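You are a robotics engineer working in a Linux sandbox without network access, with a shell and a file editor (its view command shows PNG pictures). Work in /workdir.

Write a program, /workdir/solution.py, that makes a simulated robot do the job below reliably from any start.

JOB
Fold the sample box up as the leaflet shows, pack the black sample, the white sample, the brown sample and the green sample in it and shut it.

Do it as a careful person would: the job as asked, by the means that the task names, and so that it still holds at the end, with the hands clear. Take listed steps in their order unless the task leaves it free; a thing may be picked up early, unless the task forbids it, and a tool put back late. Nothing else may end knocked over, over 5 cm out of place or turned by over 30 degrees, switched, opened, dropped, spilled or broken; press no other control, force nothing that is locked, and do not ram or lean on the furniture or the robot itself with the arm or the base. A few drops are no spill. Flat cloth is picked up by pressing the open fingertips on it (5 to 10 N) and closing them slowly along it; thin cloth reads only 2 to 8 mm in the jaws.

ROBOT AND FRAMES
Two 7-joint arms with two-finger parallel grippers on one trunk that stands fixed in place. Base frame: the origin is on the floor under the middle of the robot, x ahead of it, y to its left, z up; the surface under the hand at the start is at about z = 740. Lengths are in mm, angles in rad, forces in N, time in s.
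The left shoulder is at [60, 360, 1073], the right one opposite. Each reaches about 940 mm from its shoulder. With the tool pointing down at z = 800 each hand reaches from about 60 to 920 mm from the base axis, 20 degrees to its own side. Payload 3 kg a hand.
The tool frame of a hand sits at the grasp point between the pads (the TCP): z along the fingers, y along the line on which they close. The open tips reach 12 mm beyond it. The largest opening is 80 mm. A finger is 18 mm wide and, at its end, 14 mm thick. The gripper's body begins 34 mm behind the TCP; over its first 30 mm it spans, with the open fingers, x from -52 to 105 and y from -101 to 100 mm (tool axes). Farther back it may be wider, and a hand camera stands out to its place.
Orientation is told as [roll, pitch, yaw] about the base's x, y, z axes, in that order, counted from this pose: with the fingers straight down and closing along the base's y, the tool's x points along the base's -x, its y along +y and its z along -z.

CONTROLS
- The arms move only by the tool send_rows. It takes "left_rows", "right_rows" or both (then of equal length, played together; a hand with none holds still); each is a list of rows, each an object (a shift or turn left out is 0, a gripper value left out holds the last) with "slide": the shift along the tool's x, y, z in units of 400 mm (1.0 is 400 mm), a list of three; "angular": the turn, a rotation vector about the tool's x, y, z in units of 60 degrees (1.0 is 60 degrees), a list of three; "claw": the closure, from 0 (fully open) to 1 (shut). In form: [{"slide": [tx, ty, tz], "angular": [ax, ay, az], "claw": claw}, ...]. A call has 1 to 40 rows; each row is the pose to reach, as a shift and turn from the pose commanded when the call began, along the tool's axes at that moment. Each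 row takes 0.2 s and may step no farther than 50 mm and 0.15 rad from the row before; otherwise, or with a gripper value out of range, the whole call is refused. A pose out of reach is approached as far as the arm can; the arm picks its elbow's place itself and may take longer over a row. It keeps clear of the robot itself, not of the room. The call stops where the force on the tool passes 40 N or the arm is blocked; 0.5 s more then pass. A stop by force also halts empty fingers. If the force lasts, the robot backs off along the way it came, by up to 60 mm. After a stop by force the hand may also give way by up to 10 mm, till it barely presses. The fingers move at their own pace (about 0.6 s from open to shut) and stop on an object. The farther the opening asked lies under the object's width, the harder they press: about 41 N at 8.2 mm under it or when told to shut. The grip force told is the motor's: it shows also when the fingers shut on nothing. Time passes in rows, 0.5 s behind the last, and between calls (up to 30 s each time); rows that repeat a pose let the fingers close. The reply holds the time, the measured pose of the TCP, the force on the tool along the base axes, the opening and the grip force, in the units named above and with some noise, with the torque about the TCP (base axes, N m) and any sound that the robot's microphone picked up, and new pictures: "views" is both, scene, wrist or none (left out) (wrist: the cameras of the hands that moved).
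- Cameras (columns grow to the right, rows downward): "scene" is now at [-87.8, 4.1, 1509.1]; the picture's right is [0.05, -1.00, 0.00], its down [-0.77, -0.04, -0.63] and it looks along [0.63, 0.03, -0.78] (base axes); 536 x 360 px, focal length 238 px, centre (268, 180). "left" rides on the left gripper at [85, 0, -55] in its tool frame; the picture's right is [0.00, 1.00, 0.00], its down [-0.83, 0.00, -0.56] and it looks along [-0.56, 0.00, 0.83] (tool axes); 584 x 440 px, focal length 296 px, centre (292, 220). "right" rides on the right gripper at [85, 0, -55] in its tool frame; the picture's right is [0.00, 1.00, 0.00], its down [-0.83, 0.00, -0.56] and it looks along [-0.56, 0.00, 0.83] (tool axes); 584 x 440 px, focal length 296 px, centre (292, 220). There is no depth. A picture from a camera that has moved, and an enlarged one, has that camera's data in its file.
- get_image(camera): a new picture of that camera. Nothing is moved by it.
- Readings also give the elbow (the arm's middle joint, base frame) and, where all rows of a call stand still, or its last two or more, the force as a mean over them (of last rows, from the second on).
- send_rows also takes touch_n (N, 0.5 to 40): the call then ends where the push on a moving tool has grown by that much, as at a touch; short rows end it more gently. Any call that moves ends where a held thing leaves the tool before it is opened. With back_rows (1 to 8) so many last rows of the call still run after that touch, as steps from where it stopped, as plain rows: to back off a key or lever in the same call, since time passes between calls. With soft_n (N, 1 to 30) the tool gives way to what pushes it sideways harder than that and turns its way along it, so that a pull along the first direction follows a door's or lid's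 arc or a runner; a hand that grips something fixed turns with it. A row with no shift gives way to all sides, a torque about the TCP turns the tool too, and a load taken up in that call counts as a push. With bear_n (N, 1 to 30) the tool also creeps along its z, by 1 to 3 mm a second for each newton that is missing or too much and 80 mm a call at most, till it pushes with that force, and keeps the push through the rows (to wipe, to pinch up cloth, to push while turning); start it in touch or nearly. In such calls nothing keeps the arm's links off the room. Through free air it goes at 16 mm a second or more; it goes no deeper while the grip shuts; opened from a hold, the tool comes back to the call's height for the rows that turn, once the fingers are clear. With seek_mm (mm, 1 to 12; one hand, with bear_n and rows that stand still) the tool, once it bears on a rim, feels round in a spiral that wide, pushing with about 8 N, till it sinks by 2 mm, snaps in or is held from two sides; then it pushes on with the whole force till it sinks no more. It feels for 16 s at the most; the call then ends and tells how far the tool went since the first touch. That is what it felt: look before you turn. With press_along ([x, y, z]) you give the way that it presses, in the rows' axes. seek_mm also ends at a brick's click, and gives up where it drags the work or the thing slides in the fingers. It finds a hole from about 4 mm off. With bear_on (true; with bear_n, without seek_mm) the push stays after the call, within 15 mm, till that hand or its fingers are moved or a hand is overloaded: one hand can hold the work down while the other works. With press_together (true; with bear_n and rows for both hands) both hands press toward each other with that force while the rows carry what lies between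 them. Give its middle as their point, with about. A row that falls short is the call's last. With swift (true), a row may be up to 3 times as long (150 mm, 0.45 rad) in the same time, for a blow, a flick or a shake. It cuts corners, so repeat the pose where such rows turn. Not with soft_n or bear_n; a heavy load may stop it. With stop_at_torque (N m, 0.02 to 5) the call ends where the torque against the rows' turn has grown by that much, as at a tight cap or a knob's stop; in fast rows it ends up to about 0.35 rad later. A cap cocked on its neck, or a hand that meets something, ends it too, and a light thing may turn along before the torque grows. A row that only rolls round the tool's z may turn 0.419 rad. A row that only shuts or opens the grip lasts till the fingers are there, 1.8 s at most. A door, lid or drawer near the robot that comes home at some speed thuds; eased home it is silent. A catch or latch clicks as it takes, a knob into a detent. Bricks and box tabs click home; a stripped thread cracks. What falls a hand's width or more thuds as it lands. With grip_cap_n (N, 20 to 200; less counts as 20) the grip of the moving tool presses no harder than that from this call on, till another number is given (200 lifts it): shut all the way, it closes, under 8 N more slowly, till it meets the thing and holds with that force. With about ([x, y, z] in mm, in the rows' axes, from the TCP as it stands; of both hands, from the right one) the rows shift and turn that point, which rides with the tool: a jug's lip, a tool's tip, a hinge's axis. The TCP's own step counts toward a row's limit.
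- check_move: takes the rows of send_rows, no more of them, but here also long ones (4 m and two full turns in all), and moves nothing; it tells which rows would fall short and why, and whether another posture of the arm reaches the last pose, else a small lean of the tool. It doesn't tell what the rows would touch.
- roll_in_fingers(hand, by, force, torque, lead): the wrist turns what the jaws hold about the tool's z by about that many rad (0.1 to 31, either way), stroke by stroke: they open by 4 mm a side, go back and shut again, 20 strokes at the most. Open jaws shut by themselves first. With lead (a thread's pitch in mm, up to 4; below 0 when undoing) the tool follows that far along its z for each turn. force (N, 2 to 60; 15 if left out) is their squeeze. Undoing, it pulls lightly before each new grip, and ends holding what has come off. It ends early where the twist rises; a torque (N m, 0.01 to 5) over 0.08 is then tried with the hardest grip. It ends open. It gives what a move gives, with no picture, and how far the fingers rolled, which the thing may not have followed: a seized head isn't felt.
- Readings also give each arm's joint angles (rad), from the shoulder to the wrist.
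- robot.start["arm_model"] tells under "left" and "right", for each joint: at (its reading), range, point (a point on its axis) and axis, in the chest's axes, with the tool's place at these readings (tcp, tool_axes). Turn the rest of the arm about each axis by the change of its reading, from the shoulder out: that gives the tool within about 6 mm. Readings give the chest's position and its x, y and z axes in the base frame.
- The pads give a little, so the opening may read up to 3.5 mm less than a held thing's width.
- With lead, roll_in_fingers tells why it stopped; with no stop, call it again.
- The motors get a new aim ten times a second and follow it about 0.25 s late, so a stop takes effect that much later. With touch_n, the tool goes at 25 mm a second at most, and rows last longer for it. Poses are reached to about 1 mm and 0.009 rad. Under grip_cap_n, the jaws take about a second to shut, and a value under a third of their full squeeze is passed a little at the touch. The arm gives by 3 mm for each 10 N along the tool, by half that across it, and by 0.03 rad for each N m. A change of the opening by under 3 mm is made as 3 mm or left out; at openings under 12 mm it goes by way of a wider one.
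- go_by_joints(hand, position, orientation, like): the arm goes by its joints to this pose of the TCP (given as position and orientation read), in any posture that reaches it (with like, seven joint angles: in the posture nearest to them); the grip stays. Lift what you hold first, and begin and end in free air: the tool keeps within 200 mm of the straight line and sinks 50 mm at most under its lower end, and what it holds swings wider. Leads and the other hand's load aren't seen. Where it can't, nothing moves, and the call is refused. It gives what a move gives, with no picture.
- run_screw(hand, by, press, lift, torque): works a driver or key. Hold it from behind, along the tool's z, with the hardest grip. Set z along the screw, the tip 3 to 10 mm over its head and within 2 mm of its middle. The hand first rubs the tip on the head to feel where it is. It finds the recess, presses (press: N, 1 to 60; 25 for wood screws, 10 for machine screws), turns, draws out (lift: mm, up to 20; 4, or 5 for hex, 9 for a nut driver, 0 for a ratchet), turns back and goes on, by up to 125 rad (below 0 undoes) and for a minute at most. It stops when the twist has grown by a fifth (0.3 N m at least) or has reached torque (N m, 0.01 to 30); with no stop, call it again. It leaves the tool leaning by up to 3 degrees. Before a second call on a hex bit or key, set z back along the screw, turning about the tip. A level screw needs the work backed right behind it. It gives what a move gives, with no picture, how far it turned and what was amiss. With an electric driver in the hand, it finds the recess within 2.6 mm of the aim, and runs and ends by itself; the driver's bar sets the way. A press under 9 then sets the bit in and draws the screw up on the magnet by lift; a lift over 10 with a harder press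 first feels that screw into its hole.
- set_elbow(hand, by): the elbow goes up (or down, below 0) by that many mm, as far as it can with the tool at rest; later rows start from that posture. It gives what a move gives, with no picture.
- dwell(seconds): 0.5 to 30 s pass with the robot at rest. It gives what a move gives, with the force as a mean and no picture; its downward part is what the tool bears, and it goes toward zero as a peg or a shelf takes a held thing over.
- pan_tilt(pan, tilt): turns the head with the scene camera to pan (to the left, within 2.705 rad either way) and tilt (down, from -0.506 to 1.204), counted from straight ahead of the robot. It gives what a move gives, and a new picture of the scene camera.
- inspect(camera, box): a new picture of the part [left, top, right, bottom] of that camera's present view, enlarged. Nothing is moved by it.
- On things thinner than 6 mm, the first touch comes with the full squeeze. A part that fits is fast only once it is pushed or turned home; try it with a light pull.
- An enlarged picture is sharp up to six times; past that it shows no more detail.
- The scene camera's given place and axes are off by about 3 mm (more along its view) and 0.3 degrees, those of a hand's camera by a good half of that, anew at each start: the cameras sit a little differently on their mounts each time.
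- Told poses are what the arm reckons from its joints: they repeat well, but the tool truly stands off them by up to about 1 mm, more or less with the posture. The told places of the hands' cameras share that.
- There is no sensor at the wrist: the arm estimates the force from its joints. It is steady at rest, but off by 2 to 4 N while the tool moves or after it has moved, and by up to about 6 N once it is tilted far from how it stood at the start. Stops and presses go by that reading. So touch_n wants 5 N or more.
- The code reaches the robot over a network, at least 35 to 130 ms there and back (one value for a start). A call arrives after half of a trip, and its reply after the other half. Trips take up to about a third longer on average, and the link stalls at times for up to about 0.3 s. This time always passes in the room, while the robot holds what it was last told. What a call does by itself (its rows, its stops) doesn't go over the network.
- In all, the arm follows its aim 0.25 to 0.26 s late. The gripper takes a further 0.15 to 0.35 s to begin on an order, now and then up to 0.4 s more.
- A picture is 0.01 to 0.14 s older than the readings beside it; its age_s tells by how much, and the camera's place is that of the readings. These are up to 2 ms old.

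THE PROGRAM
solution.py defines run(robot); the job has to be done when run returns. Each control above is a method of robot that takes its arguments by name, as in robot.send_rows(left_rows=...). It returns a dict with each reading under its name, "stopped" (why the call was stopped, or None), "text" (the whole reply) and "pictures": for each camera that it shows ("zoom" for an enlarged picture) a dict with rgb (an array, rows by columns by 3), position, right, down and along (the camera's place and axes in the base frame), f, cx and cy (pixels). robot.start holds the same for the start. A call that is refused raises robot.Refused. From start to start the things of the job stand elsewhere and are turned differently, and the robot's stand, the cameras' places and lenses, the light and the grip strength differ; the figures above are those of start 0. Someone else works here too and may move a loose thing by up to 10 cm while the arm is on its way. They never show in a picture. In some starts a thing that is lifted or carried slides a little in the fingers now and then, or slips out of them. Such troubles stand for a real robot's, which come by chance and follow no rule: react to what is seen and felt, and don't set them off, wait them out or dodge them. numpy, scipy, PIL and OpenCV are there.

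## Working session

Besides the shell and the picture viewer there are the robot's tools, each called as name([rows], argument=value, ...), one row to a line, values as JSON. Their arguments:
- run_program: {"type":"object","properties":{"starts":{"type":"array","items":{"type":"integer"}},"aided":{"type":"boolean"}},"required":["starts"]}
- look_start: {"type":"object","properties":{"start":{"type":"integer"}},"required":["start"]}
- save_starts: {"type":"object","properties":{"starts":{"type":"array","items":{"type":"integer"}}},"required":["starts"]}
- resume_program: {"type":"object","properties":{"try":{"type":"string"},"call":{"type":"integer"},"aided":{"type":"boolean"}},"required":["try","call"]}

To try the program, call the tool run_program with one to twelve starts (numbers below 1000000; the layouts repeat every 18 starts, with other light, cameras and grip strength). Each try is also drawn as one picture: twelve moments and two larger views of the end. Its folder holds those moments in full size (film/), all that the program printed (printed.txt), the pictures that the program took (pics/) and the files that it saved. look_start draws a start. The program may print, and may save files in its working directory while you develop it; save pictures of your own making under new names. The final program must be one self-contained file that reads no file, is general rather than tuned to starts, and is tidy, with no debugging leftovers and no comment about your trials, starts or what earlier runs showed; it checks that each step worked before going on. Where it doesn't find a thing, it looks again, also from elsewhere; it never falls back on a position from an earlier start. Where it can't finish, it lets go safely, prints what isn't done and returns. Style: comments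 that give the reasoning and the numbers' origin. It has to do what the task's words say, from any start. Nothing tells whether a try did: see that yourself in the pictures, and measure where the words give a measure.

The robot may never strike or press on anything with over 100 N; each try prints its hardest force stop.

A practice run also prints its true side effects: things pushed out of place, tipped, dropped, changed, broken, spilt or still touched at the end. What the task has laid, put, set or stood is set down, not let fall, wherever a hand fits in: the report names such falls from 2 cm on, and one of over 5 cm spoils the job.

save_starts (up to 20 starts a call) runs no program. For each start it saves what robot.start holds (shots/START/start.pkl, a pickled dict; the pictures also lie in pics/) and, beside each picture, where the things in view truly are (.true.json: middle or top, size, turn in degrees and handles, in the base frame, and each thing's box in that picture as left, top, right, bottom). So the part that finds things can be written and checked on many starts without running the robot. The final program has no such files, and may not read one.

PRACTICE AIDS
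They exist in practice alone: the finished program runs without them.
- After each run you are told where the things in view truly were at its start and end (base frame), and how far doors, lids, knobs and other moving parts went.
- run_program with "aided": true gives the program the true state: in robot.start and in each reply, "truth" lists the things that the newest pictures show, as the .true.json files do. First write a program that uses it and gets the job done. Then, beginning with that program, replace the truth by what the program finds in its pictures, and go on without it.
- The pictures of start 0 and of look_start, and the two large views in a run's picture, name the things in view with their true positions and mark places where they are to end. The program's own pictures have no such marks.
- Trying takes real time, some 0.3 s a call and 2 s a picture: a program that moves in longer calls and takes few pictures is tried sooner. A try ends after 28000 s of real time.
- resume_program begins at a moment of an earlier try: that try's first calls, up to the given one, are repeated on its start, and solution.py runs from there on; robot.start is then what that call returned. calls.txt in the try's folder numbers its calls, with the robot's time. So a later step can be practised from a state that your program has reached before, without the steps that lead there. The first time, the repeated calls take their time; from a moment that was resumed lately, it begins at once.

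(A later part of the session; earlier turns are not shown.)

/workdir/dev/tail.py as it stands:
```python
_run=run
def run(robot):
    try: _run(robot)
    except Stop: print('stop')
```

```bash
cd /workdir/fin; sed -n 305,645p f6_job.py
```

```text
            eyes.look_around(COLOURS)
            return False
        eyes.box, _, share = fit_box(views, eyes.box, eyes.angles, cameras=list(eyes.errors),
                                     reaches=(12, 12, 8, 8, 5, 5, 3, 2.5, 2.5))
        self.arms.offset = {side: vec(*eyes.errors[NAME[side]][6:], 0) for side in SIDES}
        self.arms.aim = {side: self.arms.pose(side) for side in SIDES}
        return share > 0.7

    def viewpoint(self, side, yaw):
        """Over the floor, as low as the leaflet lets the hand turn there."""
        middle = self.eyes.box.origin
        turning = grid(middle[:1], middle[1:2], np.arange(0, 360, 20))
        for height in (140, 200, 260, 310):
            spheres = hand_spheres(Pose(height * UP, FINGERS_DOWN))
            if self.eyes.around.gap(spheres, turning).min() > 2 * AMPLE:
                break
        return Pose(middle + height * UP, pointing_down(yaw), 0)

    # ----------------------------------------------------------------- the order of work

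    def steps_left(self):
        """For each step that is still to do, the ways to do it, the preferred one first."""
        flat = [side for side in SIDES if f"{NAME[side]} side" not in self.finished]
        sides = [self.side_step(side, side, v) for v in (-15, -45, 20) for side in flat]
        if len(flat) == 2:
            # The flat blank offers no hold, so one side must go up however the blank is turned,
            # by the hand that is nearer to it.
            nearer = -1 if sin(self.eyes.box.yaw) > 0 else 1
            sides = [self.side_step(side, nearer * side, v)._replace(yaws=ANY_YAW)
                     for v in (-15, -45, 20) for side in flat]
        steps = [sides, [self.ears_step(RIGHT)], [self.ears_step(LEFT)],
                 [self.front_step(RIGHT), self.front_step(LEFT)],
                 [self.flap_step(RIGHT), self.flap_step(LEFT)],
                 [self.wing_step(RIGHT)], [self.wing_step(LEFT)],
                 [self.pack_step(colour) for colour in self.unpacked()[:1]], [self.shut_step()]]
        return [choices for choices in steps if choices and choices[0].name not in self.finished]

    def unpacked(self):
        return [colour for colour in COLOURS if f"{colour} sample" not in self.finished]

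    def do(self):
        failures = Counter()
        while self.steps_left():
            name = self.steps_left()[0][0].name
            try:
                self.park()
                # A step that broke off has left its panels at some angle.
                self.eyes.look(scan=self.busy_with.bends if self.busy_with else ())
                self.eyes.look_around(self.unpacked())
                self.busy_with = self.make_room()
                self.busy_with.work()
                self.finished.add(self.busy_with.name)
                self.busy_with = None
            except (Trouble, self.robot.Refused) as trouble:
                failures[name] += 1
                print(f"Trouble with the {name}: {trouble}")
                if failures[name] > 4:
                    raise Trouble(f"the {name} failed five times") from trouble
                if isinstance(trouble, OutOfReach) and self.busy_with:
                    self.eyes.around.strike_off(self.busy_with, self.eyes.box)
                self.let_go()
        self.park()

    def let_go(self):
        """Free the hands after a step that broke off."""
        with contextlib.suppress(Trouble):
            self.arms.ease_off()
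        for side in SIDES:
            with contextlib.suppress(Trouble):
                if self.arms.holds_sample(side):
                    self.set_down(side, self.arms.aim[side], TABLE + GRIP_HEIGHT - 3)
                elif 1 < self.arms.opening(side) < 25:
                    self.arms.move({side: [self.arms.aim[side]._replace(gap=30)]}, hold=2)
                # Half bent panels may stand higher than the walls.
                self.lift(side, 130)

    # ----------------------------------------------------------------- sliding the box

    def make_room(self):
        """Slide the box until the next step has room, and return that step."""
        eyes = self.eyes
        for wanted in (ENOUGH, ENOUGH, ENOUGH - SLIP, 0, -np.inf):
            steps = self.steps_left()
            if len(self.unpacked()) < len(COLOURS):
                wanted = min(wanted, -SLIP)
            step = self.vet(steps[0], eyes.box)
            # A sample that is not where it was may lie in the way of the box.
            astray = step.name.endswith("sample") and self.unpacked()[0] not in eyes.around.samples
            if self.room_at(step, eyes.box) >= wanted or astray or not self.slide(steps):
                break
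            self.park()
            eyes.look(loose=self.standing_sides())
        if self.room_at(step, eyes.box) < -ENOUGH:
            raise Trouble("there is no room for the hands")
        return step

    def room_at(self, step, box):
        return self.eyes.around.room_for(step, box.place[None])[0]

    def vet(self, choices, box):
        """The best way to do a step with the box there."""
        while True:
            step = max(choices, key=lambda one: min(self.room_at(one, box), AMPLE))
            if self.room_at(step, box) < 1 - SLIP or all(self.arms_manage(part, box)
                                                         for part in (step, step.then) if part):
                return step
            self.eyes.around.strike_off(step, box)

    def arms_manage(self, step, box):
        """Ask the robot if the parked arms can do a step there, even with each 5 mm closer."""
        hands = {side: [box.pose(pose) for pose in poses] for side, poses in step.hands.items()}
        if len(hands) == 2:
            across = (hands[RIGHT][-1].point - hands[LEFT][-1].point) * (1, 1, 0)
            across *= 5 / np.linalg.norm(across)
            hands = {side: [pose._replace(point=pose.point - side * across) for pose in poses]
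                     for side, poses in hands.items()}
        ways = self.ways_out({side: raised(poses[0], TABLE + HOVER) for side, poses in hands.items()})
        return self.arms.can_follow(in_step({side: ways[side] + hands[side] for side in hands}))

    def standing_sides(self):
        return [f"{NAME[side]} side" for side in SIDES if self.eyes.angles[f"{NAME[side]} side"] > 60]

    def slide(self, steps):
        """Pinch a standing side and slide the box to a better place, if there is one."""
        eyes, pinches = self.eyes, []
        # Low on the wall, but with the fingertips above any samples.
        height = 32 if len(self.unpacked()) == len(COLOURS) else 39
        for own, side, v in itertools.product((1, -1), SIDES, (10, -35)):
            wall = f"{NAME[side]} side"
            if wall in self.standing_sides():
                u = 101.3 + (height - 2) * math.tan(math.radians(90 - eyes.angles[wall]))
                grip = Pose(vec(side * u, v, height), tool_axes((0, -1, 0)), 30)
                pinches.append(Step(wall, None, {own * side: [grip]}, yaws=ANY_YAW))
        pinches = [pinch for pinch in pinches if self.room_at(pinch, eyes.box) > SLIP]
        for _ in range(5):
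            plan = pinches and eyes.around.plan_slide(eyes.box, eyes.angles, steps, pinches)
            if not plan:
                return False
            (pinch, way), struck = plan, len(eyes.around.awkward)
            self.vet(steps[0], Frame(*way[-1]))
            if len(eyes.around.awkward) == struck:
                break
        self.busy_with = pinch
        (hand, (grip,)), = pinch.hands.items()
        self.drag(hand, grip, way)
        return True

    def drag(self, hand, grip, way):
        self.come({hand: grip})
        self.lower(hand, grip)
        self.go(hand, [grip._replace(gap=0)], hold=2, grip_cap_n=20)
        self.arms.move({hand: [Frame(*place).pose(grip._replace(gap=None)) for place in way]},
                       step=14, turn=0.07)
        self.eyes.box = Frame(*way[-1])
        self.go(hand, [grip], hold=2, grip_cap_n=200)

    # ----------------------------------------------------------------- single creases

    def crease_step(self, name, worker, rim, pin, peak, seconds, aim, leeway):
        """Card bent to `peak` and held for some seconds keeps about 0.62 of the bend beyond its
        first 10 degrees.  It is to rest at `aim`, and is bent again while it lacks over `leeway`."""
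        def work():
            self.come({worker: rim.at(rim.length - 20, 8), -worker: pin})
            self.pin(-worker, pin)
            bend_to = peak
            for _ in range(3):
                if self.eyes.angles[name] < 12:
                    self.raise_rim(worker, rim)
                else:
                    self.lower(worker, rim.at(rim.length + 7, 4))
                self.bend(worker, rim, bend_to, seconds)
                # The hand's camera, 145 up, is to see the panel aslant, not edge on.
                self.go(worker, [rim.at(145 / math.tan(math.radians(90 if aim < 75 else 63)) - FINGER,
                                        HOVER - TIP)])
                self.eyes.angles[name] = aim
                self.eyes.look(hands=[worker], scan=[name], loose=children(name))
                lack = aim - self.eyes.angles[name]
                if lack <= leeway:
                    return
                if lack < 15:
                    bend_to = min(bend_to + lack / 0.62, 172)
            if lack > 2 * leeway:
                raise Trouble(f"it stands at {self.eyes.angles[name]:.0f} degrees")

        rests = [tuple(pin.point), tuple(rim.at(rim.length - 20, 0).point)]
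        return Step(name, work, {worker: rim.extremes(), -worker: [pin]}, rests, [name])

    def side_step(self, side, worker, v):
        # Roughly upright will do; bent much farther, the side would crease its ears backward.
        rim = Rim((side * 101.3, v), (side, 0), 42, (0, -1, 0))
        return self.crease_step(f"{NAME[side]} side", worker, rim,
                                pin_pose(-side * 78, 20, (-side, 0, 0)), 146, 10, 85, 16)

    def flap_step(self, worker):
        # Past square, so that it clears the front wall when the lid comes down.
        rim = Rim((worker * 50, 277.3), (0, 1), 35.2, (worker, 0, 0))
        return self.crease_step("flap", worker, rim,
                                pin_pose(-worker * 70, 170, (-worker, 0, 0)), 168, 20, 102, 4)

    def wing_step(self, side):
        # Well short of square: only the wings' spring against the sides keeps the lid shut.
        rim = Rim((side * 97.3, 185), (side, 0), 35.2, (0, -1, 0))
        return self.crease_step(f"{NAME[side]} wing", side, rim,
                                pin_pose(-side * 78, 240, (-side, 0, 0)), 102, 4, 57, 9)

    def seat(self, side, rim, newtons):
        """Feel the card's top, then press the fingertip against the cut edge from the side, a
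        hair above the table.  Corrects the rim; returns the reach and height that were asked, or
        None if there is no edge."""
        length = rim.length

        def felt():
            return rim.of(self.where(side))

        self.lower(side, rim.at(length - 20, 7))
        self.go(side, [rim.at(length - 20, 1)], step=1)
        rim.hinge[2] += felt()[1] - CARD
        height = 1.2
        self.go(side, [rim.at(length - 20, 7), rim.at(length + 10, 7), rim.at(length + 10, 3),
                       rim.at(length + 8, height)], step=12)
        for reach in (length + 5, length + 2):
            height += 0.7 * (0.9 - felt()[1])
            self.go(side, [rim.at(reach, height)])
        height += 0.7 * (0.9 - felt()[1])
        idle, reach = self.arms.force(side), length - 2.5
        for _ in range(5):
            self.go(side, [rim.at(reach, height)], step=3, hold=1)
            push = (self.arms.force(side) - idle) @ self.eyes.box.axes @ rim.out
            if push > newtons - 1.5:
                break
            reach -= min(2.5, (newtons - push) / 3)     # the arm gives 1 mm for 3 N
        if push < 3:
            return None
        shift = felt()[0] - length
        rim.hinge += shift * rim.out
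        return reach - shift, height

    def raise_rim(self, side, rim):
        """No finger gets under flat card, but friction on the cut edge carries it up along its
        arc.  Let down from 42 degrees it stays some 10 mm up, and the fingertip goes below it."""
        seated = self.seat(side, rim, 8.5)
        if not seated:
            raise Trouble("the card's edge was not felt")
        (reach, height), length = seated, rim.length

        def on_arc(angle, radius):
            return rim.at(*(radius * ray(angle) + (0, height - 0.7)))

        self.go(side, [on_arc(angle, reach) for angle in range(6, 43, 6)], step=5)
        self.go(side, [on_arc(32, reach + 1), on_arc(22, length + 0.5), on_arc(14, length + 3),
                       rim.at(length + 6, 8), rim.at(length + 6, 3)], step=8)
        rim.hinge += 0.5 * rim.out

    def bend(self, side, rim, peak, seconds):
        length = rim.length
        way = [rim.at((length - np.interp(angle, (16, 50), (2.5, 0))) * cos(angle),
                      max(3, length * sin(angle) - 7)) for angle in range(16, 73, 7)]
        way += [rim.on_back(angle) for angle in np.linspace(90, peak, 7)]
        self.go(side, way, step=5)
        # The crease's spring holds the hand a few mm short.
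        self.go(side, [way[-1]._replace(point=way[-1].point + self.lag(side))])
        self.arms.wait(seconds)
        self.go(side, [rim.on_back(angle) for angle in np.linspace(peak, 60, 6)]
                + [rim.at(length, length - 9), rim.at(length, 60)], step=14)

    # ----------------------------------------------------------------- ears

    def ears_step(self, side):
        wall = f"{NAME[side]} side"
        ears = {1: f"{NAME[side]} back ear", -1: f"{NAME[side]} front ear"}
        pin = pin_pose(-side * 80, 10, (-side, 0, 0))
        outward = tool_axes((side, 0, 0))

        def look():
            self.lift(side)
            self.go(side, [Pose(vec(side * 110, 0, 130), outward)])
            self.eyes.look(hands=[side], scan=[wall, *ears.values()])

        def work():
            self.come({side: ear_pose(side, 1, -22), -side: pin})
            self.pin(-side, pin)
            peaks = dict.fromkeys(ears, 156)
            for _ in range(3):
                # An ear under 81 degrees would stop the wall that rises behind it.
                lacking = [end for end in ears if self.eyes.angles[ears[end]] < 82]
                for end in lacking:
                    self.bend_ear(side, end, min(self.eyes.angles[ears[end]], -8) - 14, peaks[end])
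                    self.eyes.angles[ears[end]] = 88
                    peaks[end] += 5
                if lacking:
                    look()
                if self.eyes.angles[wall] < 81:
                    self.right_up(side)
                    look()
                if min(self.eyes.angles[name] for name in (wall, *ears.values())) >= 81:
                    return
            if min(self.eyes.angles[name] for name in (wall, *ears.values())) < 75:
                raise Trouble("they do not stay in")

        poses = [ear_pose(side, end, angle) for end in ears for angle in (-22, 80, 160)]
        poses.append(Pose(vec(side * 135, -30, 45), outward))
        return Step(f"{NAME[side]} ears", work, {side: poses, -side: [pin]},
                    [tuple(pin.point), (side * 100, 0, 0)], [wall, *ears.values()])

    def bend_ear(self, side, end, start, peak):
        self.lower(side, ear_pose(side, end, start))
        self.go_freely(side, [ear_pose(side, end, angle) for angle in np.linspace(start, peak, 13)], 15)
        self.arms.wait(8)
        self.go(side, [ear_pose(side, end, angle) for angle in np.linspace(peak, 60, 5)], step=15)

    def right_up(self, side):
        """Bending the ears drags their side outward; push it back a little past upright."""
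        def pose(u):
            return Pose(vec(side * u, -30, 45), tool_axes((side, 0, 0)), 0)

        self.lower(side, pose(135))
        self.go(side, [pose(120), pose(108.5), pose(108.5), pose(122)], step=5)

    # ----------------------------------------------------------------- the double front wall

    def front_step(self, worker):
        # The fingers stay between the two tabs, which begin at 38.
        rim = Rim((worker * 24, -81.5), (0, -1), 90.8, (worker, 0, 0), 40)
        away = vec(-worker * sin(35), cos(35), 0)
        pin = pin_pose(-worker * 58, 42, away)
        # Once it need not press any more, the other hand leans away to let the wrist pass.
        guard = pin._replace(axes=tool_axes(away, -sin(7) * away - cos(7) * UP))

        def work():
            self.come({worker: rim.at(rim.length + 7, 8), -worker: pin})
            self.pin(-worker, pin)
            self.roll_front(worker, rim)
            self.lock_front(worker, rim, guard)

        poses = [rim.at(rim.length + 10, 1), rim.at(rim.length - 20, 1), rim.at(55, 48),
                 wall_pose(rim, (2.5, 26), 35, -20, 40), wall_pose(rim, (2.2, 21.5), 0, -18, 37),
                 wall_pose(rim, (2, 12), -8, -5, 10)]
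        # The pinning arm passes the working one only with the box turned toward it.
        return Step("front wall", work, {worker: poses, -worker: [pin] * 5 + [guard]},
                    [(worker * 24, -150, 0)], yaws=(-92, -60) if worker == RIGHT else (-120, -88))
```

```bash
cd /workdir/fin; cat f1_core.py; cat f4_plan.py
```

```text
"""Fold the sample box, pack the four stone samples in it and shut it.

The box is a die-cut blank of 3 mm card that lies flat, inside up.  One hand pins it with shut
fingertips while the other bends a panel; card springs back, so each crease is bent well past
the angle at which it is to stay.  Every step starts from a fresh look, is checked by camera,
touch or ear, and is tried again if it failed.  Where the leaflet or the sample board leaves a
hand no room, the blank is first slid to a better place by one of its side walls.

Lengths are in mm and angles in degrees.  The box's own frame has its origin on the table under
the middle of the floor, u to the right, v toward the lid and z up.
"""
import contextlib
import itertools
import math
import re
from collections import Counter, namedtuple

import cv2
import numpy as np
from scipy.ndimage import uniform_filter1d
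from scipy.sparse import csr_matrix
from scipy.sparse.csgraph import dijkstra
from scipy.spatial import cKDTree
from scipy.spatial.transform import Rotation

TABLE = 740.0
LEFT, RIGHT = -1, 1
SIDES = (LEFT, RIGHT)
NAME = {LEFT: "left", RIGHT: "right"}


class Trouble(Exception):
    """A step did not go as it should."""


class OutOfReach(Trouble):
    """An arm was stopped by its joints' ends, the robot's body or the other arm."""


# --------------------------------------------------------------------------- geometry

def vec(*values):
    return np.array(values, float)


def sin(degrees):
    return np.sin(np.radians(degrees))


def cos(degrees):
    return np.cos(np.radians(degrees))


def ray(degrees):
    return vec(cos(degrees), sin(degrees))


def polar(point):
    return math.hypot(*point[:2]), math.degrees(math.atan2(point[1], point[0]))


def wrap(degrees, middle=0.0, period=360.0):
    return (degrees - middle + period / 2) % period + middle - period / 2


def turned(axis, degrees):
    return Rotation.from_rotvec(np.radians(degrees) * np.asarray(axis, float)).as_matrix()


UP = vec(0, 0, 1)
FINGERS_DOWN = np.diag([-1.0, 1.0, -1.0])

# A hand's pose: TCP, tool axes as columns, and the opening of the jaws (None leaves it).
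Pose = namedtuple("Pose", "point axes gap", defaults=(None,))


def tool_axes(camera_side, fingers=(0, 0, -1)):
    """Tool axes from the way the fingers point and the side on which the hand's camera is."""
    z = vec(*fingers) / np.linalg.norm(fingers)
    x = vec(*camera_side) - z * np.dot(camera_side, z)
    x /= np.linalg.norm(x)
    return np.column_stack([x, np.cross(z, x), z])


class Frame:
    """The place and turn of something that lies on the table, or `height` above it."""

    def __init__(self, x, y, yaw, height=0.0):
        self.place = vec(x, y, yaw)
        self.origin = vec(x, y, TABLE + height)
        self.yaw = float(yaw)
        self.axes = turned(UP, yaw)

    def to_base(self, points):
        return self.origin + np.asarray(points, float) @ self.axes.T

    def to_own(self, points):
        return (np.asarray(points, float) - self.origin) @ self.axes

    def pose(self, own):
        return Pose(self.to_base(own.point), self.axes @ own.axes, own.gap)

    def distance(self, other, radius=150):
        """About how far a point at this radius moves between the two frames."""
        turn = np.radians(wrap(self.yaw - other.yaw))
        return np.linalg.norm(self.origin - other.origin) + radius * abs(turn)


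def placed(points, places):
    """Own points of a thing (n, 3) in the base frame for each of its places (m, 3): (m, n, 3)."""
    x, y, yaw = (np.asarray(places, np.float32)[:, i, None] for i in range(3))
    u, v, z = np.asarray(points, np.float32).T[:3]
    c, s = cos(yaw), sin(yaw)
    return np.stack([x + c * u - s * v, y + s * u + c * v, 0 * x + z + TABLE], -1)


def grid(*ranges):
    return np.stack(np.meshgrid(*ranges, indexing="ij"), -1).reshape(-1, len(ranges))


def in_parts(score, places):
    """Score many places a few thousand at a time, to spare memory."""
    return np.concatenate([score(places[i:i + 3000]) for i in range(0, len(places), 3000)])


def span(half, step):
    return np.arange(-(half // step), half // step + 1) * step


# --------------------------------------------------------------------------- the arms

def hand_yaw(side, axes):
    """The hand's yaw, counted within the wrist's range (about 70 +- 160 toward its own side)."""
    return wrap(np.degrees(math.atan2(-axes[1, 0], -axes[0, 0])), 70 * side)


def pointing_down(yaw):
    return turned(UP, yaw) @ FINGERS_DOWN


def in_step(ways):
    """Make the hands' ways equally long: the one that is done first waits."""
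    longest = max(map(len, ways.values()))
    return {side: way + way[-1:] * (longest - len(way)) for side, way in ways.items()}


def cut_up(starts, ways, step, turn):
    """Cut the hands' ways (of equal length) into poses at most `step` mm and `turn` rad apart."""
    poses, now = {side: [] for side in ways}, starts
    for goals in zip(*ways.values()):
        goals = dict(zip(ways, goals))
        shifts = {side: goals[side].point - now[side].point for side in ways}
        turns = {side: Rotation.from_matrix(now[side].axes.T @ goals[side].axes).as_rotvec()
                 for side in ways}
        count = max(1, *(math.ceil(max(np.linalg.norm(shifts[side]) / step,
                                       np.linalg.norm(turns[side]) / turn) - 1e-6)
                         for side in ways))
        for side in ways:
            for share in np.arange(1, count + 1) / count:
                part = Rotation.from_rotvec(turns[side] * share).as_matrix()
                poses[side].append(Pose(now[side].point + shifts[side] * share,
                                        now[side].axes @ part, goals[side].gap))
        now = goals
    return poses


class Arms:
    """Turns lists of poses in the base frame into rows, and keeps the robot's last reply."""

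    def __init__(self, robot):
        self.robot = robot
        self.reply = robot.start
        self.offset = dict.fromkeys(SIDES, np.zeros(3))     # of the true TCP from the reckoned one
        self.aim = {side: self.pose(side) for side in SIDES}
        self.pressing = set()
        self.clicks = 0

    def reading(self, side, what):
        return np.array(self.reply[f"{NAME[side]}_{what}"], float)

    def pose(self, side):
        turn = Rotation.from_euler("xyz", self.reading(side, "orientation"))
        return Pose(self.reading(side, "position") + self.offset[side], turn.as_matrix() @ FINGERS_DOWN)

    def force(self, side):
        return self.reading(side, "ft_force")

    def opening(self, side):
        return float(self.reading(side, "gripper_width"))

    def holds_sample(self, side):
        return abs(self.opening(side) - SAMPLE[1]) < 5 and self.reading(side, "finger_force") > 8

    def note(self, reply, reset=()):
        self.reply = reply
        for line in reply["text"].splitlines():
            if line.startswith("heard"):
                self.clicks += line.count("click")
        for side in reset:
            self.aim[side] = self.pose(side)

    def wait(self, seconds):
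        self.note(self.robot.dwell(seconds=seconds))

    def row(self, side, pose):
        start = self.aim[side]
        turn = Rotation.from_matrix(start.axes.T @ pose.axes).as_rotvec(degrees=True)
        row = {"slide": ((pose.point - start.point) @ start.axes / 400).tolist(),
               "angular": (turn / 60).tolist()}
        if pose.gap is not None:
            row["claw"] = float(np.clip(1 - pose.gap / 80, 0, 1))
        return row

    def move(self, ways, step=45, turn=0.145, hold=0, holding=False, **options):
        """Follow the ways {hand: poses}, at most `step` mm and `turn` rad a row, and rest `hold`
        rows at the end.  Tells whether a touch (option touch_n) ended the move early."""
        poses = {side: way + way[-1:] * hold
                 for side, way in cut_up(self.aim, ways, step, turn).items()}
        done, total, restarts = 0, len(next(iter(poses.values()))), 0
        while done < total:
            part = {side: way[done:done + 40] for side, way in poses.items()}
            rows = {f"{NAME[side]}_rows": [self.row(side, pose) for pose in way]
                    for side, way in part.items()}
            reply = self.robot.send_rows(**rows, **options)
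            why = reply["stopped"] or ""
            short = "out of reach" in reply["text"]
            self.aim.update({side: way[-1] for side, way in part.items()})
            self.note(reply, SIDES if why else ways if short or "bear_n" in options else ())
            if "left the tool" in why and not holding and restarts < 8:
                # Card that slides between open fingers counts as held and lost: just go on.
                restarts += 1
                done += int(re.search(r"row (\d+)", why).group(1)) - 1
            elif "as much as was asked" in why:
                return True
            elif why:
                raise Trouble(why)
            elif short and any(np.linalg.norm(self.aim[side].point - way[-1].point) > 4
                               for side, way in part.items()):
                raise OutOfReach("a hand cannot reach its place")
            else:
                done += 40
        return False

    def can_follow(self, ways):
        rows = {f"{NAME[side]}_rows": [self.row(side, pose) for pose in way]
                for side, way in ways.items()}
        return "fall short" not in self.robot.check_move(**rows)["text"]

    def lag(self, side):
        """By how much friction or a load keeps the hand off its aim; to be added to the next."""
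        return np.clip(self.aim[side].point - self.pose(side).point, -4, 4)

    def bear(self, side, newtons):
        self.move({side: [self.aim[side]]}, hold=6, bear_n=newtons, bear_on=True)
        self.pressing.add(side)

    def ease_off(self):
        """Lift the hands that press.  The push may have crept, so the pose is read anew."""
        for side in self.pressing:
            point, axes, _ = self.aim[side]
            self.move({side: [Pose(point + 22 * UP, axes)]}, step=6)
            self.aim[side] = self.pose(side)
        self.pressing.clear()

    def by_joints(self, side, point, yaw, like):
        self.note(self.robot.go_by_joints(hand=NAME[side], position=list(map(float, point)),
                                          orientation=[0, 0, math.radians(yaw)],
                                          like=list(map(float, like))), [side])


# --------------------------------------------------------------------------- room to work

# One way to do a step of the job.  `hands` holds the poses that each hand passes, in the box's
# frame; `rests` are points that need the table under them; `bends` are the panels that it moves;
# `yaws` are the turns of the box (at -90 its lid points away from the robot) between which the
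# arms keep out of each other's way; `then` is a later step that must have room at the same place.
Step = namedtuple("Step", "name work hands rests bends yaws then",
                  defaults=((), (), (-120, -60), None))
ANY_YAW = (-400, 400)
FLOOR_CORNERS = [(u, v, 0) for u, v in PANELS["floor"].outline]
# With its lid lying open, the empty box balances about 50 behind the middle of its floor.
FOOTING = [(u, v, 0) for u in (-70, 70) for v in (-25, 110)]
ENOUGH, AMPLE = 10.0, 25.0      # room that covers the errors of sight; room beyond which none cares
SLIP = 5.0                      # how far the box creeps while a crease is bent


def outside_by(over):
    """Distance from a body, given how far points lie outside each of its three pairs of faces."""
    return np.linalg.norm(np.maximum(over, 0), axis=-1) + np.minimum(over.max(-1), 0)


class Surroundings:
    """What stands about the box, and how much room that leaves at other places of the box.
    All methods take an array of places (x, y, yaw) and give the least margin, in mm, of each."""

    def __init__(self):
        self.edge = self.leaflet = self.board = None
        self.samples = {}
        self.awkward = []

    def strike_off(self, step, box):
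        """The arms cannot do this step with the box there, so only if nothing else is left."""
        self.awkward.append((step.name, list(step.hands), box.place))

    def gap(self, spheres, places, bare_board=False):
        centres = placed(spheres, places)
        u, v, z = np.moveaxis(self.leaflet.to_own(centres), -1, 0)
        before_page = (-LEAFLET[1] / 2 - v) * cos(LEAFLET_LEAN) + z * sin(LEAFLET_LEAN)
        gaps = outside_by(np.stack([np.abs(u) - LEAFLET[0] / 2, z - LEAFLET[2],
                                    np.maximum(before_page, v - LEAFLET[1] / 2)], -1))
        least = (gaps - spheres[:, 3]).min(1)
        low = spheres[:, 2] - spheres[:, 3] < BOARD[2] + SAMPLE[2] + AMPLE
        samples = [] if bare_board else [(one, SAMPLE) for one in self.samples.values()]
        for frame, size in [(self.board, BOARD)] + samples:
            if low.any():
                own = frame.to_own(centres[:, low])
                own[..., :2] = np.abs(own[..., :2])
                over = own - size * (0.5, 0.5, 1)
                over[..., 2] *= np.where(over[..., 2] > 0, 2, 1)    # heights are known better
                least = np.minimum(least, (outside_by(over) - spheres[low, 3]).min(1))
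        return least

    def on_table(self, points, places):
        return self.edge.to_own(placed(points, places))[..., 0].min(1)

    def room_for_blank(self, angles, places):
        marks = folded_marks(angles)[0][MARKS[:, 2] > 0][::4]
        gap = self.gap(np.column_stack([marks, np.zeros(len(marks))]), places)
        # Panels may hang over the table's edge, but not as far as the robot's stand.
        return np.min([gap, self.on_table(FOOTING, places),
                       placed(marks, places)[..., 0].min(1) - 170], 0)

    def room_for(self, step, places):
        turn = wrap(places[:, 2], -90)
        least = 2 * np.minimum(turn - step.yaws[0], step.yaws[1] - turn) + ENOUGH
        for name, hands, place in self.awkward:
            if (name, hands) == (step.name, list(step.hands)):
                apart = np.hypot(np.hypot(*(places - place).T[:2]), 3 * wrap(turn - place[2]))
                least = np.minimum(least, apart / 2 - SLIP)
        if step.rests:
            least = np.minimum(least, self.on_table(step.rests, places))
        for side, poses in step.hands.items():
            # By the arm's model the wrist, 210 behind the TCP, stays 280 to 795 from the shoulder;
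            # it also keeps ahead of the trunk, and turns 160 either way from its middle.
            wrists = placed([pose.point - 210 * pose.axes[:, 2] for pose in poses], places)
            reach = np.linalg.norm(wrists - shoulder(side), axis=-1)
            yaw = wrap(hand_yaw(side, poses[0].axes) + places[:, 2], 70 * side)
            spheres = np.vstack([hand_spheres(pose) for pose in poses])
            least = np.min([least, 780 - reach.max(1), reach.min(1) - 295, wrists[..., 0].min(1) - 185,
                            160 - np.abs(yaw - 70 * side),
                            self.gap(spheres, places, bare_board=step.name.endswith(("sample", "lid")))], 0)
        return np.minimum(least, self.room_for(step.then, places)) if step.then else least

    def room_for_any(self, choices, places):
        return np.max([self.room_for(step, places) for step in choices], 0)

    def worth(self, steps, places):
        """100 for each step in a row that has room at a place, plus the least room among them."""
        room = np.minimum(self.room_for_any(steps[0], places), AMPLE)
        served = np.zeros(len(places))
        still = np.flatnonzero(room >= ENOUGH + SLIP)
        for choices in steps[1:]:
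            if len(still):
                further = np.minimum(room[still], self.room_for_any(choices, places[still]))
                still, further = still[further >= ENOUGH + SLIP], further[further >= ENOUGH + SLIP]
                room[still] = further
                served[still] += 1
        return 100 * served + room

    def plan_slide(self, box, angles, steps, pinches):
        """The pinch, and the places through which it slides the box, that best serve the coming
        steps: Dijkstra's search on a grid of places.  None if no better place can be reached."""
        start = vec(*box.place[:2], wrap(box.yaw, -90))
        limits = ((330, 700), (-100, 400), (-126, -54))
        ranges = [here + step * np.arange(min((low - here) // step, 0), max((high - here) // step, 0) + 1)
                  for here, step, (low, high) in zip(start, (10, 10, 6), limits)]
        places = grid(*ranges)
        first = np.argmin(np.linalg.norm(places - start, axis=1))
        blank = in_parts(lambda part: self.room_for_blank(angles, part), places)
        free = np.flatnonzero(blank >= min(blank[first], SLIP))
        places, blank, first = places[free], blank[free], np.searchsorted(free, first)
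        worth = in_parts(lambda part: self.worth(steps, part), places) + np.minimum(blank - ENOUGH, 0)
        # Six degrees of turn count like 10 mm; neighbours are at most a cell's diagonal apart.
        cells = places / (10, 10, 6)
        a, b = cKDTree(cells).query_pairs(1.8, output_type="ndarray").T
        best, plan = worth[first] + 1, None
        for pinch in pinches:
            room = np.minimum(blank, in_parts(lambda part: self.room_for(pinch, part), places))
            toll = 1 + (np.maximum(AMPLE - room, 0) / 10) ** 2
            usable = np.minimum(room[a], room[b]) >= min(room[first], SLIP)
            lengths = np.linalg.norm(cells[a] - cells[b], axis=1) * (toll[a] + toll[b]) / 2
            graph = csr_matrix((lengths[usable], (a[usable], b[usable])), (len(places),) * 2)
            far, before = dijkstra(graph, directed=False, indices=first, return_predecessors=True)
            gain = worth - 0.15 * far - 2 * np.maximum(far - 60, 0)
            if gain.max() > best:
                way = [np.argmax(gain)]
                while way[-1] != first:
                    way.append(before[way[-1]])
                way = np.pad(places[way[::-1]], ((1, 1), (0, 0)), "edge")
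                best, plan = gain.max() + 5, (pinch, uniform_filter1d(way, 3, axis=0, mode="nearest"))
        return plan
```

```bash
cd /workdir/fin; cat f5_poses.py; cat tail.py
```

```text
# --------------------------------------------------------------------------- poses on the box

# A fingertip is 14 thick and 18 wide and ends 12 beyond the TCP.
TIP, FINGER, HALF_WIDTH = 12.0, 14.0, 9.0
HOVER = 90.0        # a TCP at this height passes well over the walls (44) and the samples (32)


def raised(pose, height=HOVER):
    return pose._replace(point=vec(*pose.point[:2], max(pose.point[2], height)))


def pin_pose(u, v, camera_side):
    """Shut fingertips just above the card, to hold it down with their flat ends."""
    return Pose(vec(u, v, TIP + 8), tool_axes(camera_side), 0)


class Rim:
    """Poses of a hand that works at the free edge of a panel of this length.  They are given by
    the fingertip's lower corner on the hinge's side: how far out from the hinge, and how high."""

    def __init__(self, hinge, out, length, camera_side, gap=0):
        self.hinge, self.out, self.length = vec(*hinge, 0), vec(*out, 0), length
        self.axes, self.gap = tool_axes(camera_side), gap

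    def at(self, reach, height):
        return Pose(self.hinge + self.out * (reach + FINGER + self.gap / 2) + UP * (height + TIP),
                    self.axes, self.gap)

    def of(self, point):
        offset = point - self.hinge
        return offset @ self.out - FINGER - self.gap / 2, offset[2] - TIP

    def on_back(self, angle):
        """The corner on the panel's outer face, 9 from its edge, with the panel at this angle."""
        return self.at(*((self.length - 9) * ray(angle) + CARD / 2 * (ray(angle - 90) + (0, 1))))

    def extremes(self):
        return [self.at(self.length + 9, 1), self.at(self.length - 20, 1), self.on_back(150)]


def ear_pose(side, end, angle):
    """The finger behind an ear of a standing side (end 1: at the back), bent to this angle.  Past
    a quarter turn the finger's other corner takes over, nearer the hinge."""
    radius, corner = np.interp(angle, (70, 110), (42, 28)), np.interp(angle, (70, 110), (1, -1))
    u, v = vec(102.5, 78) + radius * ray(angle + 90) + CARD / 2 * ray(angle) + (HALF_WIDTH * corner, FINGER)
    return Pose(vec(side * u, end * v, 38), tool_axes((side, 0, 0)), 0)


def wall_pose(rim, where, lean, offset, gap):
    """The open hand at the front wall, leaning toward the robot.  The point of the fingertips'
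    plane that lies `offset` behind their middle is at `where` (out from the hinge, up)."""
    fingers, outward = -ray(90 - lean), ray(-lean)
    reach, height = vec(*where) - TIP * fingers + offset * outward
    return Pose(rim.hinge + reach * rim.out + height * UP,
                tool_axes(rim.axes[:, 0], fingers[0] * rim.out + fingers[1] * UP), gap)


def wall_end(wall, rest, along):
    """A point on the inner wall's outer face, with the front wall at the angle `wall` and the two
    creases of the wall's top bent by `rest` together; the first of them takes 5/6 of that."""
    return (vec(0, CARD / 2) + 43 * ray(wall) + 7 * ray(wall + rest * 5 / 6)
            + along * ray(wall + rest) + CARD / 2 * ray(wall + rest - 90))


def lid_point(wall, lid, along, inward):
    """(v, z) of a point of the lid, with the back wall and the lid at these angles."""
    return (vec(81.5, CARD / 2) + 42.5 * ray(wall)
            + along * ray(wall + lid) + inward * ray(wall + lid + 90))


def wing_pose(side, wall, lid, u):
    """One corner of a fingertip on a wing, half way up it.  The hand leans outward more and more,
    so that at the end it keeps off the side wall's edge."""
    lean = np.interp(wall + lid, (0, 90), (8, 25))
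    axes = turned(UP, 12 * side) @ tool_axes((side, 0, 0), (-side * sin(lean), 0, -cos(lean)))
    corner = vec(-HALF_WIDTH, -side * FINGER, TIP)
    return Pose(vec(side * u, *lid_point(wall, lid, 118, 19)) - axes @ corner, axes, 0)


def aside_pose(side):
    """Clear of the half shut lid; the right hand also makes room for the left."""
    return wing_pose(side, 87, 60, 125)._replace(point=vec(side * 180 + 40, 0, 170))


def lid_top_pose(lid):
    """The left fingertip on the nearly shut lid, close to the flap."""
    v, z = lid_point(90, lid, 135, -CARD / 2)
    return Pose(vec(-55, v + FINGER, z + TIP), tool_axes((-1, 0, 0)), 0)


def flap_push_pose(v, z):
    """The right fingertip in front of the flap, leaning back to keep the hand off the lid."""
    axes = tool_axes((1, 0, 0), (0, sin(25), -cos(25)))
    return Pose(vec(65, v, z) - TIP * axes[:, 2] - FINGER * vec(0, cos(25), sin(25)), axes, 0)


# Two rows of two, with room for a finger before the front row and between the rows.  Each sample
# is held a little off its middle, so that in the back row the far finger passes between the ears.
SLOTS = dict(zip(COLOURS, ((-41, -20), (41, -20), (-41, 48), (41, 48))))
OFF_MIDDLE = 5.0
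GRIP_HEIGHT = 14.5      # of the TCP over a sample's foot: the tips stay 2.5 above what it lies on
CARRY = 44 + 12 + GRIP_HEIGHT       # a sample travels low, 12 over the walls


def grip_pose(colour, sample, gap):
    """The hand across a sample, in the base frame.  Pointing straight down it reaches 795 from
    the shoulder; each degree of lean adds 3.5 to that, and lowers one fingertip."""
    axes = pointing_down(wrap(sample.yaw, 90, 180))
    point = sample.origin + GRIP_HEIGHT * UP - OFF_MIDDLE * np.sign(SLOTS[colour][0]) * axes[:, 0]
    far, bearing = polar(point - shoulder(RIGHT))
    lean = np.clip((far - 790) / 3.5, 0, 15)
    return Pose(point + (gap / 2 + FINGER / 2) * sin(lean) * UP,
                turned((sin(bearing), -cos(bearing), 0), lean) @ axes, gap)


def survey_pose(colour, sample):
    """The hand's camera nearly straight over a sample.  Seen aslant, its faces blur its outline
    and its polished top mirrors the lamps."""
    axes = grip_pose(colour, sample, 60).axes
    return Pose(vec(*sample.place[:2], TABLE + 100) - 35 * axes[:, 0], axes, 60)


def lies_packed(sample, box, others):
    """Whether a sample lies between the walls and leaves room for the others and the fingers."""
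    corners = box.to_own(sample.to_base(grid((-0.5, 0.5), (-0.5, 0.5), [0]) * SAMPLE))[:, :2]
    low, high = corners.min(0), corners.max(0)
    return (low > (-103, -77)).all() and (high < (103, 79)).all() and all(
        ((low > SLOTS[other] + half) | (high < SLOTS[other] - half)).any()
        for other in others for half in (vec(37, 24), vec(15, 41)))


def slot_pose(colour, height):
    u, v = SLOTS[colour]
    return Pose(vec(u - OFF_MIDDLE * np.sign(u), v, height), tool_axes((1, 0, 0)))


# ======================================================= development harness
import pickle, base64, time, traceback, json
LOG=open('log.txt','w',buffering=1)
JL=open('joints.txt','w',buffering=1)
def f0(a,n=0): return '('+','.join(f'{float(x):.{n}f}' for x in np.ravel(a))+')'
def L(*a): print(*a,file=LOG)
class Proxy:
    def __init__(s,r,n0=0):
        s.r=r; s.start=r.start; s.Refused=r.Refused; s.n=n0; s.truth={}; s.job=None; s.t=0; s.np=0; s.samples=[]; s.head=None
    def __getattr__(s,name):
        def call(**k):
            try: rep=getattr(s.r,name)(**k)
            except s.r.Refused as e:
                L('  REFUSED',name,str(e)[:300]); raise
            if name=='check_move': s.n+=1; return rep
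            s.n+=1; s.t=rep.get('t',s.t)
            s.np+=len(rep.get('pictures') or {})
            T=rep.get('truth'); T=T.get('things') if isinstance(T,dict) else T
            if T and name in('inspect','get_image','pan_tilt'):
                for t in T:
                    if t['name']!='sample': s.truth[t['name']]=t
                s.samples=[t for t in T if t['name']=='sample']
            if name in('send_rows','dwell','go_by_joints','set_elbow'):
                JL.write('%d %s %s\n'%(s.n,f0(rep['left_joint angles'],3),f0(rep['right_joint angles'],3)))
                o={a:b for a,b in k.items() if not a.endswith('_rows') and a not in('like','position','orientation')}
                hs=[h for h in('left','right') if h+'_rows' in k or name!='send_rows']; ph=[NAME[q] for q in (s.job.arms.pressing if s.job else ()) if NAME[q] not in hs]
                B=s.job.eyes.box if s.job else None
                d=' '.join('%s%s F%s w%.1f'%(h[0].upper(),f0(B.to_own(rep[h+'_position']+s.job.arms.offset[LEFT if h=='left' else RIGHT]) if B else rep[h+'_position'],1),f0(np.array(rep[h+'_ft_force'])@B.axes if B else rep[h+'_ft_force']),rep[h+'_gripper_width']) for h in hs)
                d+=''.join(' pin%.0f'%rep[h+'_ft_force'][2] for h in ph)
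                n=len(k.get('left_rows') or k.get('right_rows') or [])
                extra=[l for l in rep['text'].splitlines() if l.startswith('heard') or 'reach' in l or 'short' in l]
                L('  #%d %.0f'%(s.n,s.t),name[:5],n or '',o or '',d,('STOP '+rep['stopped'][:110]) if rep['stopped'] else '',' '.join(extra)[:200])
            return rep
        return call
TN={n:'sample box '+n.replace('wing','lid wing').replace('flap','lid flap') for n in PANELS}
def short(n): return ''.join(w[0] for w in n.split()) if ' ' in n else n
def instrument(job,P):
    E=job.eyes; look=E.look; g=globals(); fit=g['fit_box']; last={}
    def fit2(*a,**k):
        r=fit(*a,**k); last.setdefault('s',[]).append(r[2]); return r
    g['fit_box']=fit2
    def cmp():
        t=P.truth.get('sample box'); s=''
        if t: s='err '+f0(np.r_[E.box.place[:2]-t['centre'][:2],wrap(E.box.yaw-t['yaw'])],1)
        A=[]
        for n in PANELS:
            tr=P.truth.get(TN[n],{}).get('now')
            a=E.angles[n] if E.angles[n] is not None else np.nan
            if not abs(a)<=3 or (tr and abs(tr)>3): A.append('%s %.0f'%(short(n),a)+('/%.0f'%tr if tr is not None else ''))
        return f0(E.box.place,1)+' '+s+' '+', '.join(A)
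    def look2(*a,**k):
        last['s']=[]; t=time.process_time()
        try: return look(*a,**k)
        finally: L(' LOOK #%d p%d'%(P.n,P.np),'share',f0(last['s'][1::2],2),cmp(),'cpu %.1f'%(time.process_time()-t))
    E.look=look2
    la=E.look_around
    def la2(c):
        t=time.process_time(); la(c); A=E.around; lf=P.truth.get('box leaflet')
        d=[min((np.hypot(*(v.place[:2]-q['centre'][:2])) for q in getattr(P,'samples',[])),default=-1) for v in A.samples.values()]
        L(' AROUND p%d leaflet'%P.np,f0(A.leaflet.place),f0(np.r_[lf['centre'][:2],lf['yaw']]) if lf else '','board',f0(A.board.place),'edge',f0(A.edge.place),'samples',' '.join(k[:2]+f0(v.place) for k,v in A.samples.items()),f0(d),'cpu %.1f'%(time.process_time()-t))
    E.look_around=la2
    fs=g['find_sample']; si=E.sample_in; sc=[]
    def fs2(*a):
        r=fs(*a); sc.append(r); return r
    g['find_sample']=fs2
    def si2(view,colour,near,reach,heights):
        sc.clear(); r=si(view,colour,near,reach,heights)
        if view.camera!='scene' or reach>30 or not r or sc[0][1]<0.62:
            def er(f):
                if not P.samples: return ''
                q=min(P.samples,key=lambda q:np.hypot(*(f.place[:2]-q['centre'][:2]))); e=f.to_own(q['centre'])
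                return 'err'+f0([e[0],e[1],wrap(f.yaw-q['yaw'],0,180)],1)+' z%.0f'%(q['centre'][2]-TABLE-10)
            L(' SAMPLE #%d p%d'%(P.n,P.np),colour,view.camera,'reach %.0f'%reach,' '.join('h%.0f %.2f %s %s'%(f.origin[2]-TABLE,s,f0(f.place),er(f)) for f,s in sc))
        return r
    E.sample_in=si2
    cal=job.calibrate
    def cal2():
        last['s']=[]; r=cal(); L(' CALIB',r,f0(last['s'][-1:],2),cmp(),{k:f0(v,2) for k,v in E.errors.items()}); return r
    job.calibrate=cal2
    mr=job.make_room
    def mr2():
        save(job,P); st=mr(); L('STEP #%d t=%.0f'%(P.n,P.t),st.name,[NAME[h] for h in st.hands],'room %.0f'%job.room_at(st,E.box),'elbows',f0(job.arms.reading(LEFT,'elbow')),f0(job.arms.reading(RIGHT,'elbow')))
        if st.name==UNTIL: raise SystemExit
        return st
    job.make_room=mr2
    so=E.around.strike_off
    def so2(st,b): L('STRIKE #%d'%P.n,st.name,[NAME[h] for h in st.hands],f0(b.place)); so(st,b)
    E.around.strike_off=so2
    dr=job.drag
    def dr2(hand,grip,way):
        L('DRAG #%d'%P.n,NAME[hand],f0(grip.point),f0(way[0]),'->',f0(way[-1])); dr(hand,grip,way)
    job.drag=dr2
    lp=E.lid_print; pat={}
    def lp2(v,lid):
        r=lp(v,lid)
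        if 'v' not in pat or (lid==90 and pat.get('last')==61): pat.update(v=r,s={})
        else:
            pat['s'][lid]=np.vdot(pat['v'],r)/(np.vdot(pat['v'],pat['v'])+1e-9)
            if lid==61: L('LID',{k:round(float(x),2) for k,x in sorted(pat['s'].items(),key=lambda q:-q[1])[:4]},'seen %.2f'%(pat['v']!=0).mean())
        pat['last']=lid
        return r
    E.lid_print=lp2
    pr=print
    def print2(*a,**k):
        if 'file' not in k: pr('PRINT #%d'%P.n,*a,file=LOG)
        pr(*a,**k)
    g['print']=print2
def fr(f): return None if f is None else (*f.place,f.origin[2]-TABLE)
def save(job,P):
    E=job.eyes; A=E.around
    d=dict(box=fr(E.box),angles=E.angles,errors={k:list(v) for k,v in E.errors.items()},wood={k:list(v) for k,v in E.wood.items()},edge=fr(A.edge),leaflet=fr(A.leaflet),board=fr(A.board),samples={k:fr(v) for k,v in A.samples.items()},finished=sorted(job.finished),elbows={k:list(v) for k,v in job.elbows.items()},head=P.head,n=P.n)
    json.dump(d,open('state_%d.json'%P.n,'w'),default=float)
def restore(job,d):
    E=job.eyes; A=E.around
    E.box=Frame(*d['box']); E.angles=d['angles']; E.wood={k:np.array(v) for k,v in d['wood'].items()} if isinstance(d['wood'],dict) else dict.fromkeys(('scene','right'),np.array(d['wood'])); job.finished=set(d['finished'])
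    for k,v in d['errors'].items(): E.errors[k][:len(v)]=v
    job.arms.offset={s:vec(*E.errors[NAME[s]][6:],0) for s in SIDES}; job.arms.aim={s:job.arms.pose(s) for s in SIDES}
    A.edge,A.leaflet,A.board=(Frame(*d[k]) for k in('edge','leaflet','board')); A.samples={k:Frame(*v) for k,v in d['samples'].items()}
    job.elbows={int(k):np.array(v) for k,v in d['elbows'].items()}
    E.turn_head(*d['head'])
def run(robot):
    P=Proxy(robot,STATE['n'] if STATE else 0); job=Job(P); P.job=job; instrument(job,P); t0=time.time()
    th=job.eyes.turn_head
    def th2(*a): P.head=a; th(*a)
    job.eyes.turn_head=th2
    try:
        if STATE: restore(job,STATE)
        else: job.get_ready()
        CUSTOM(job,P)
    except SystemExit: pass
    except Trouble as e:
        L('PRINT stopped',e); job.let_go(); job.park()
    except Exception:
        L(traceback.format_exc()); print(traceback.format_exc()[-400:])
    L('END #%d t=%.0f real=%.0f'%(P.n,P.t,time.time()-t0),sorted(job.finished))
def CUSTOM(job,P): job.do()
```

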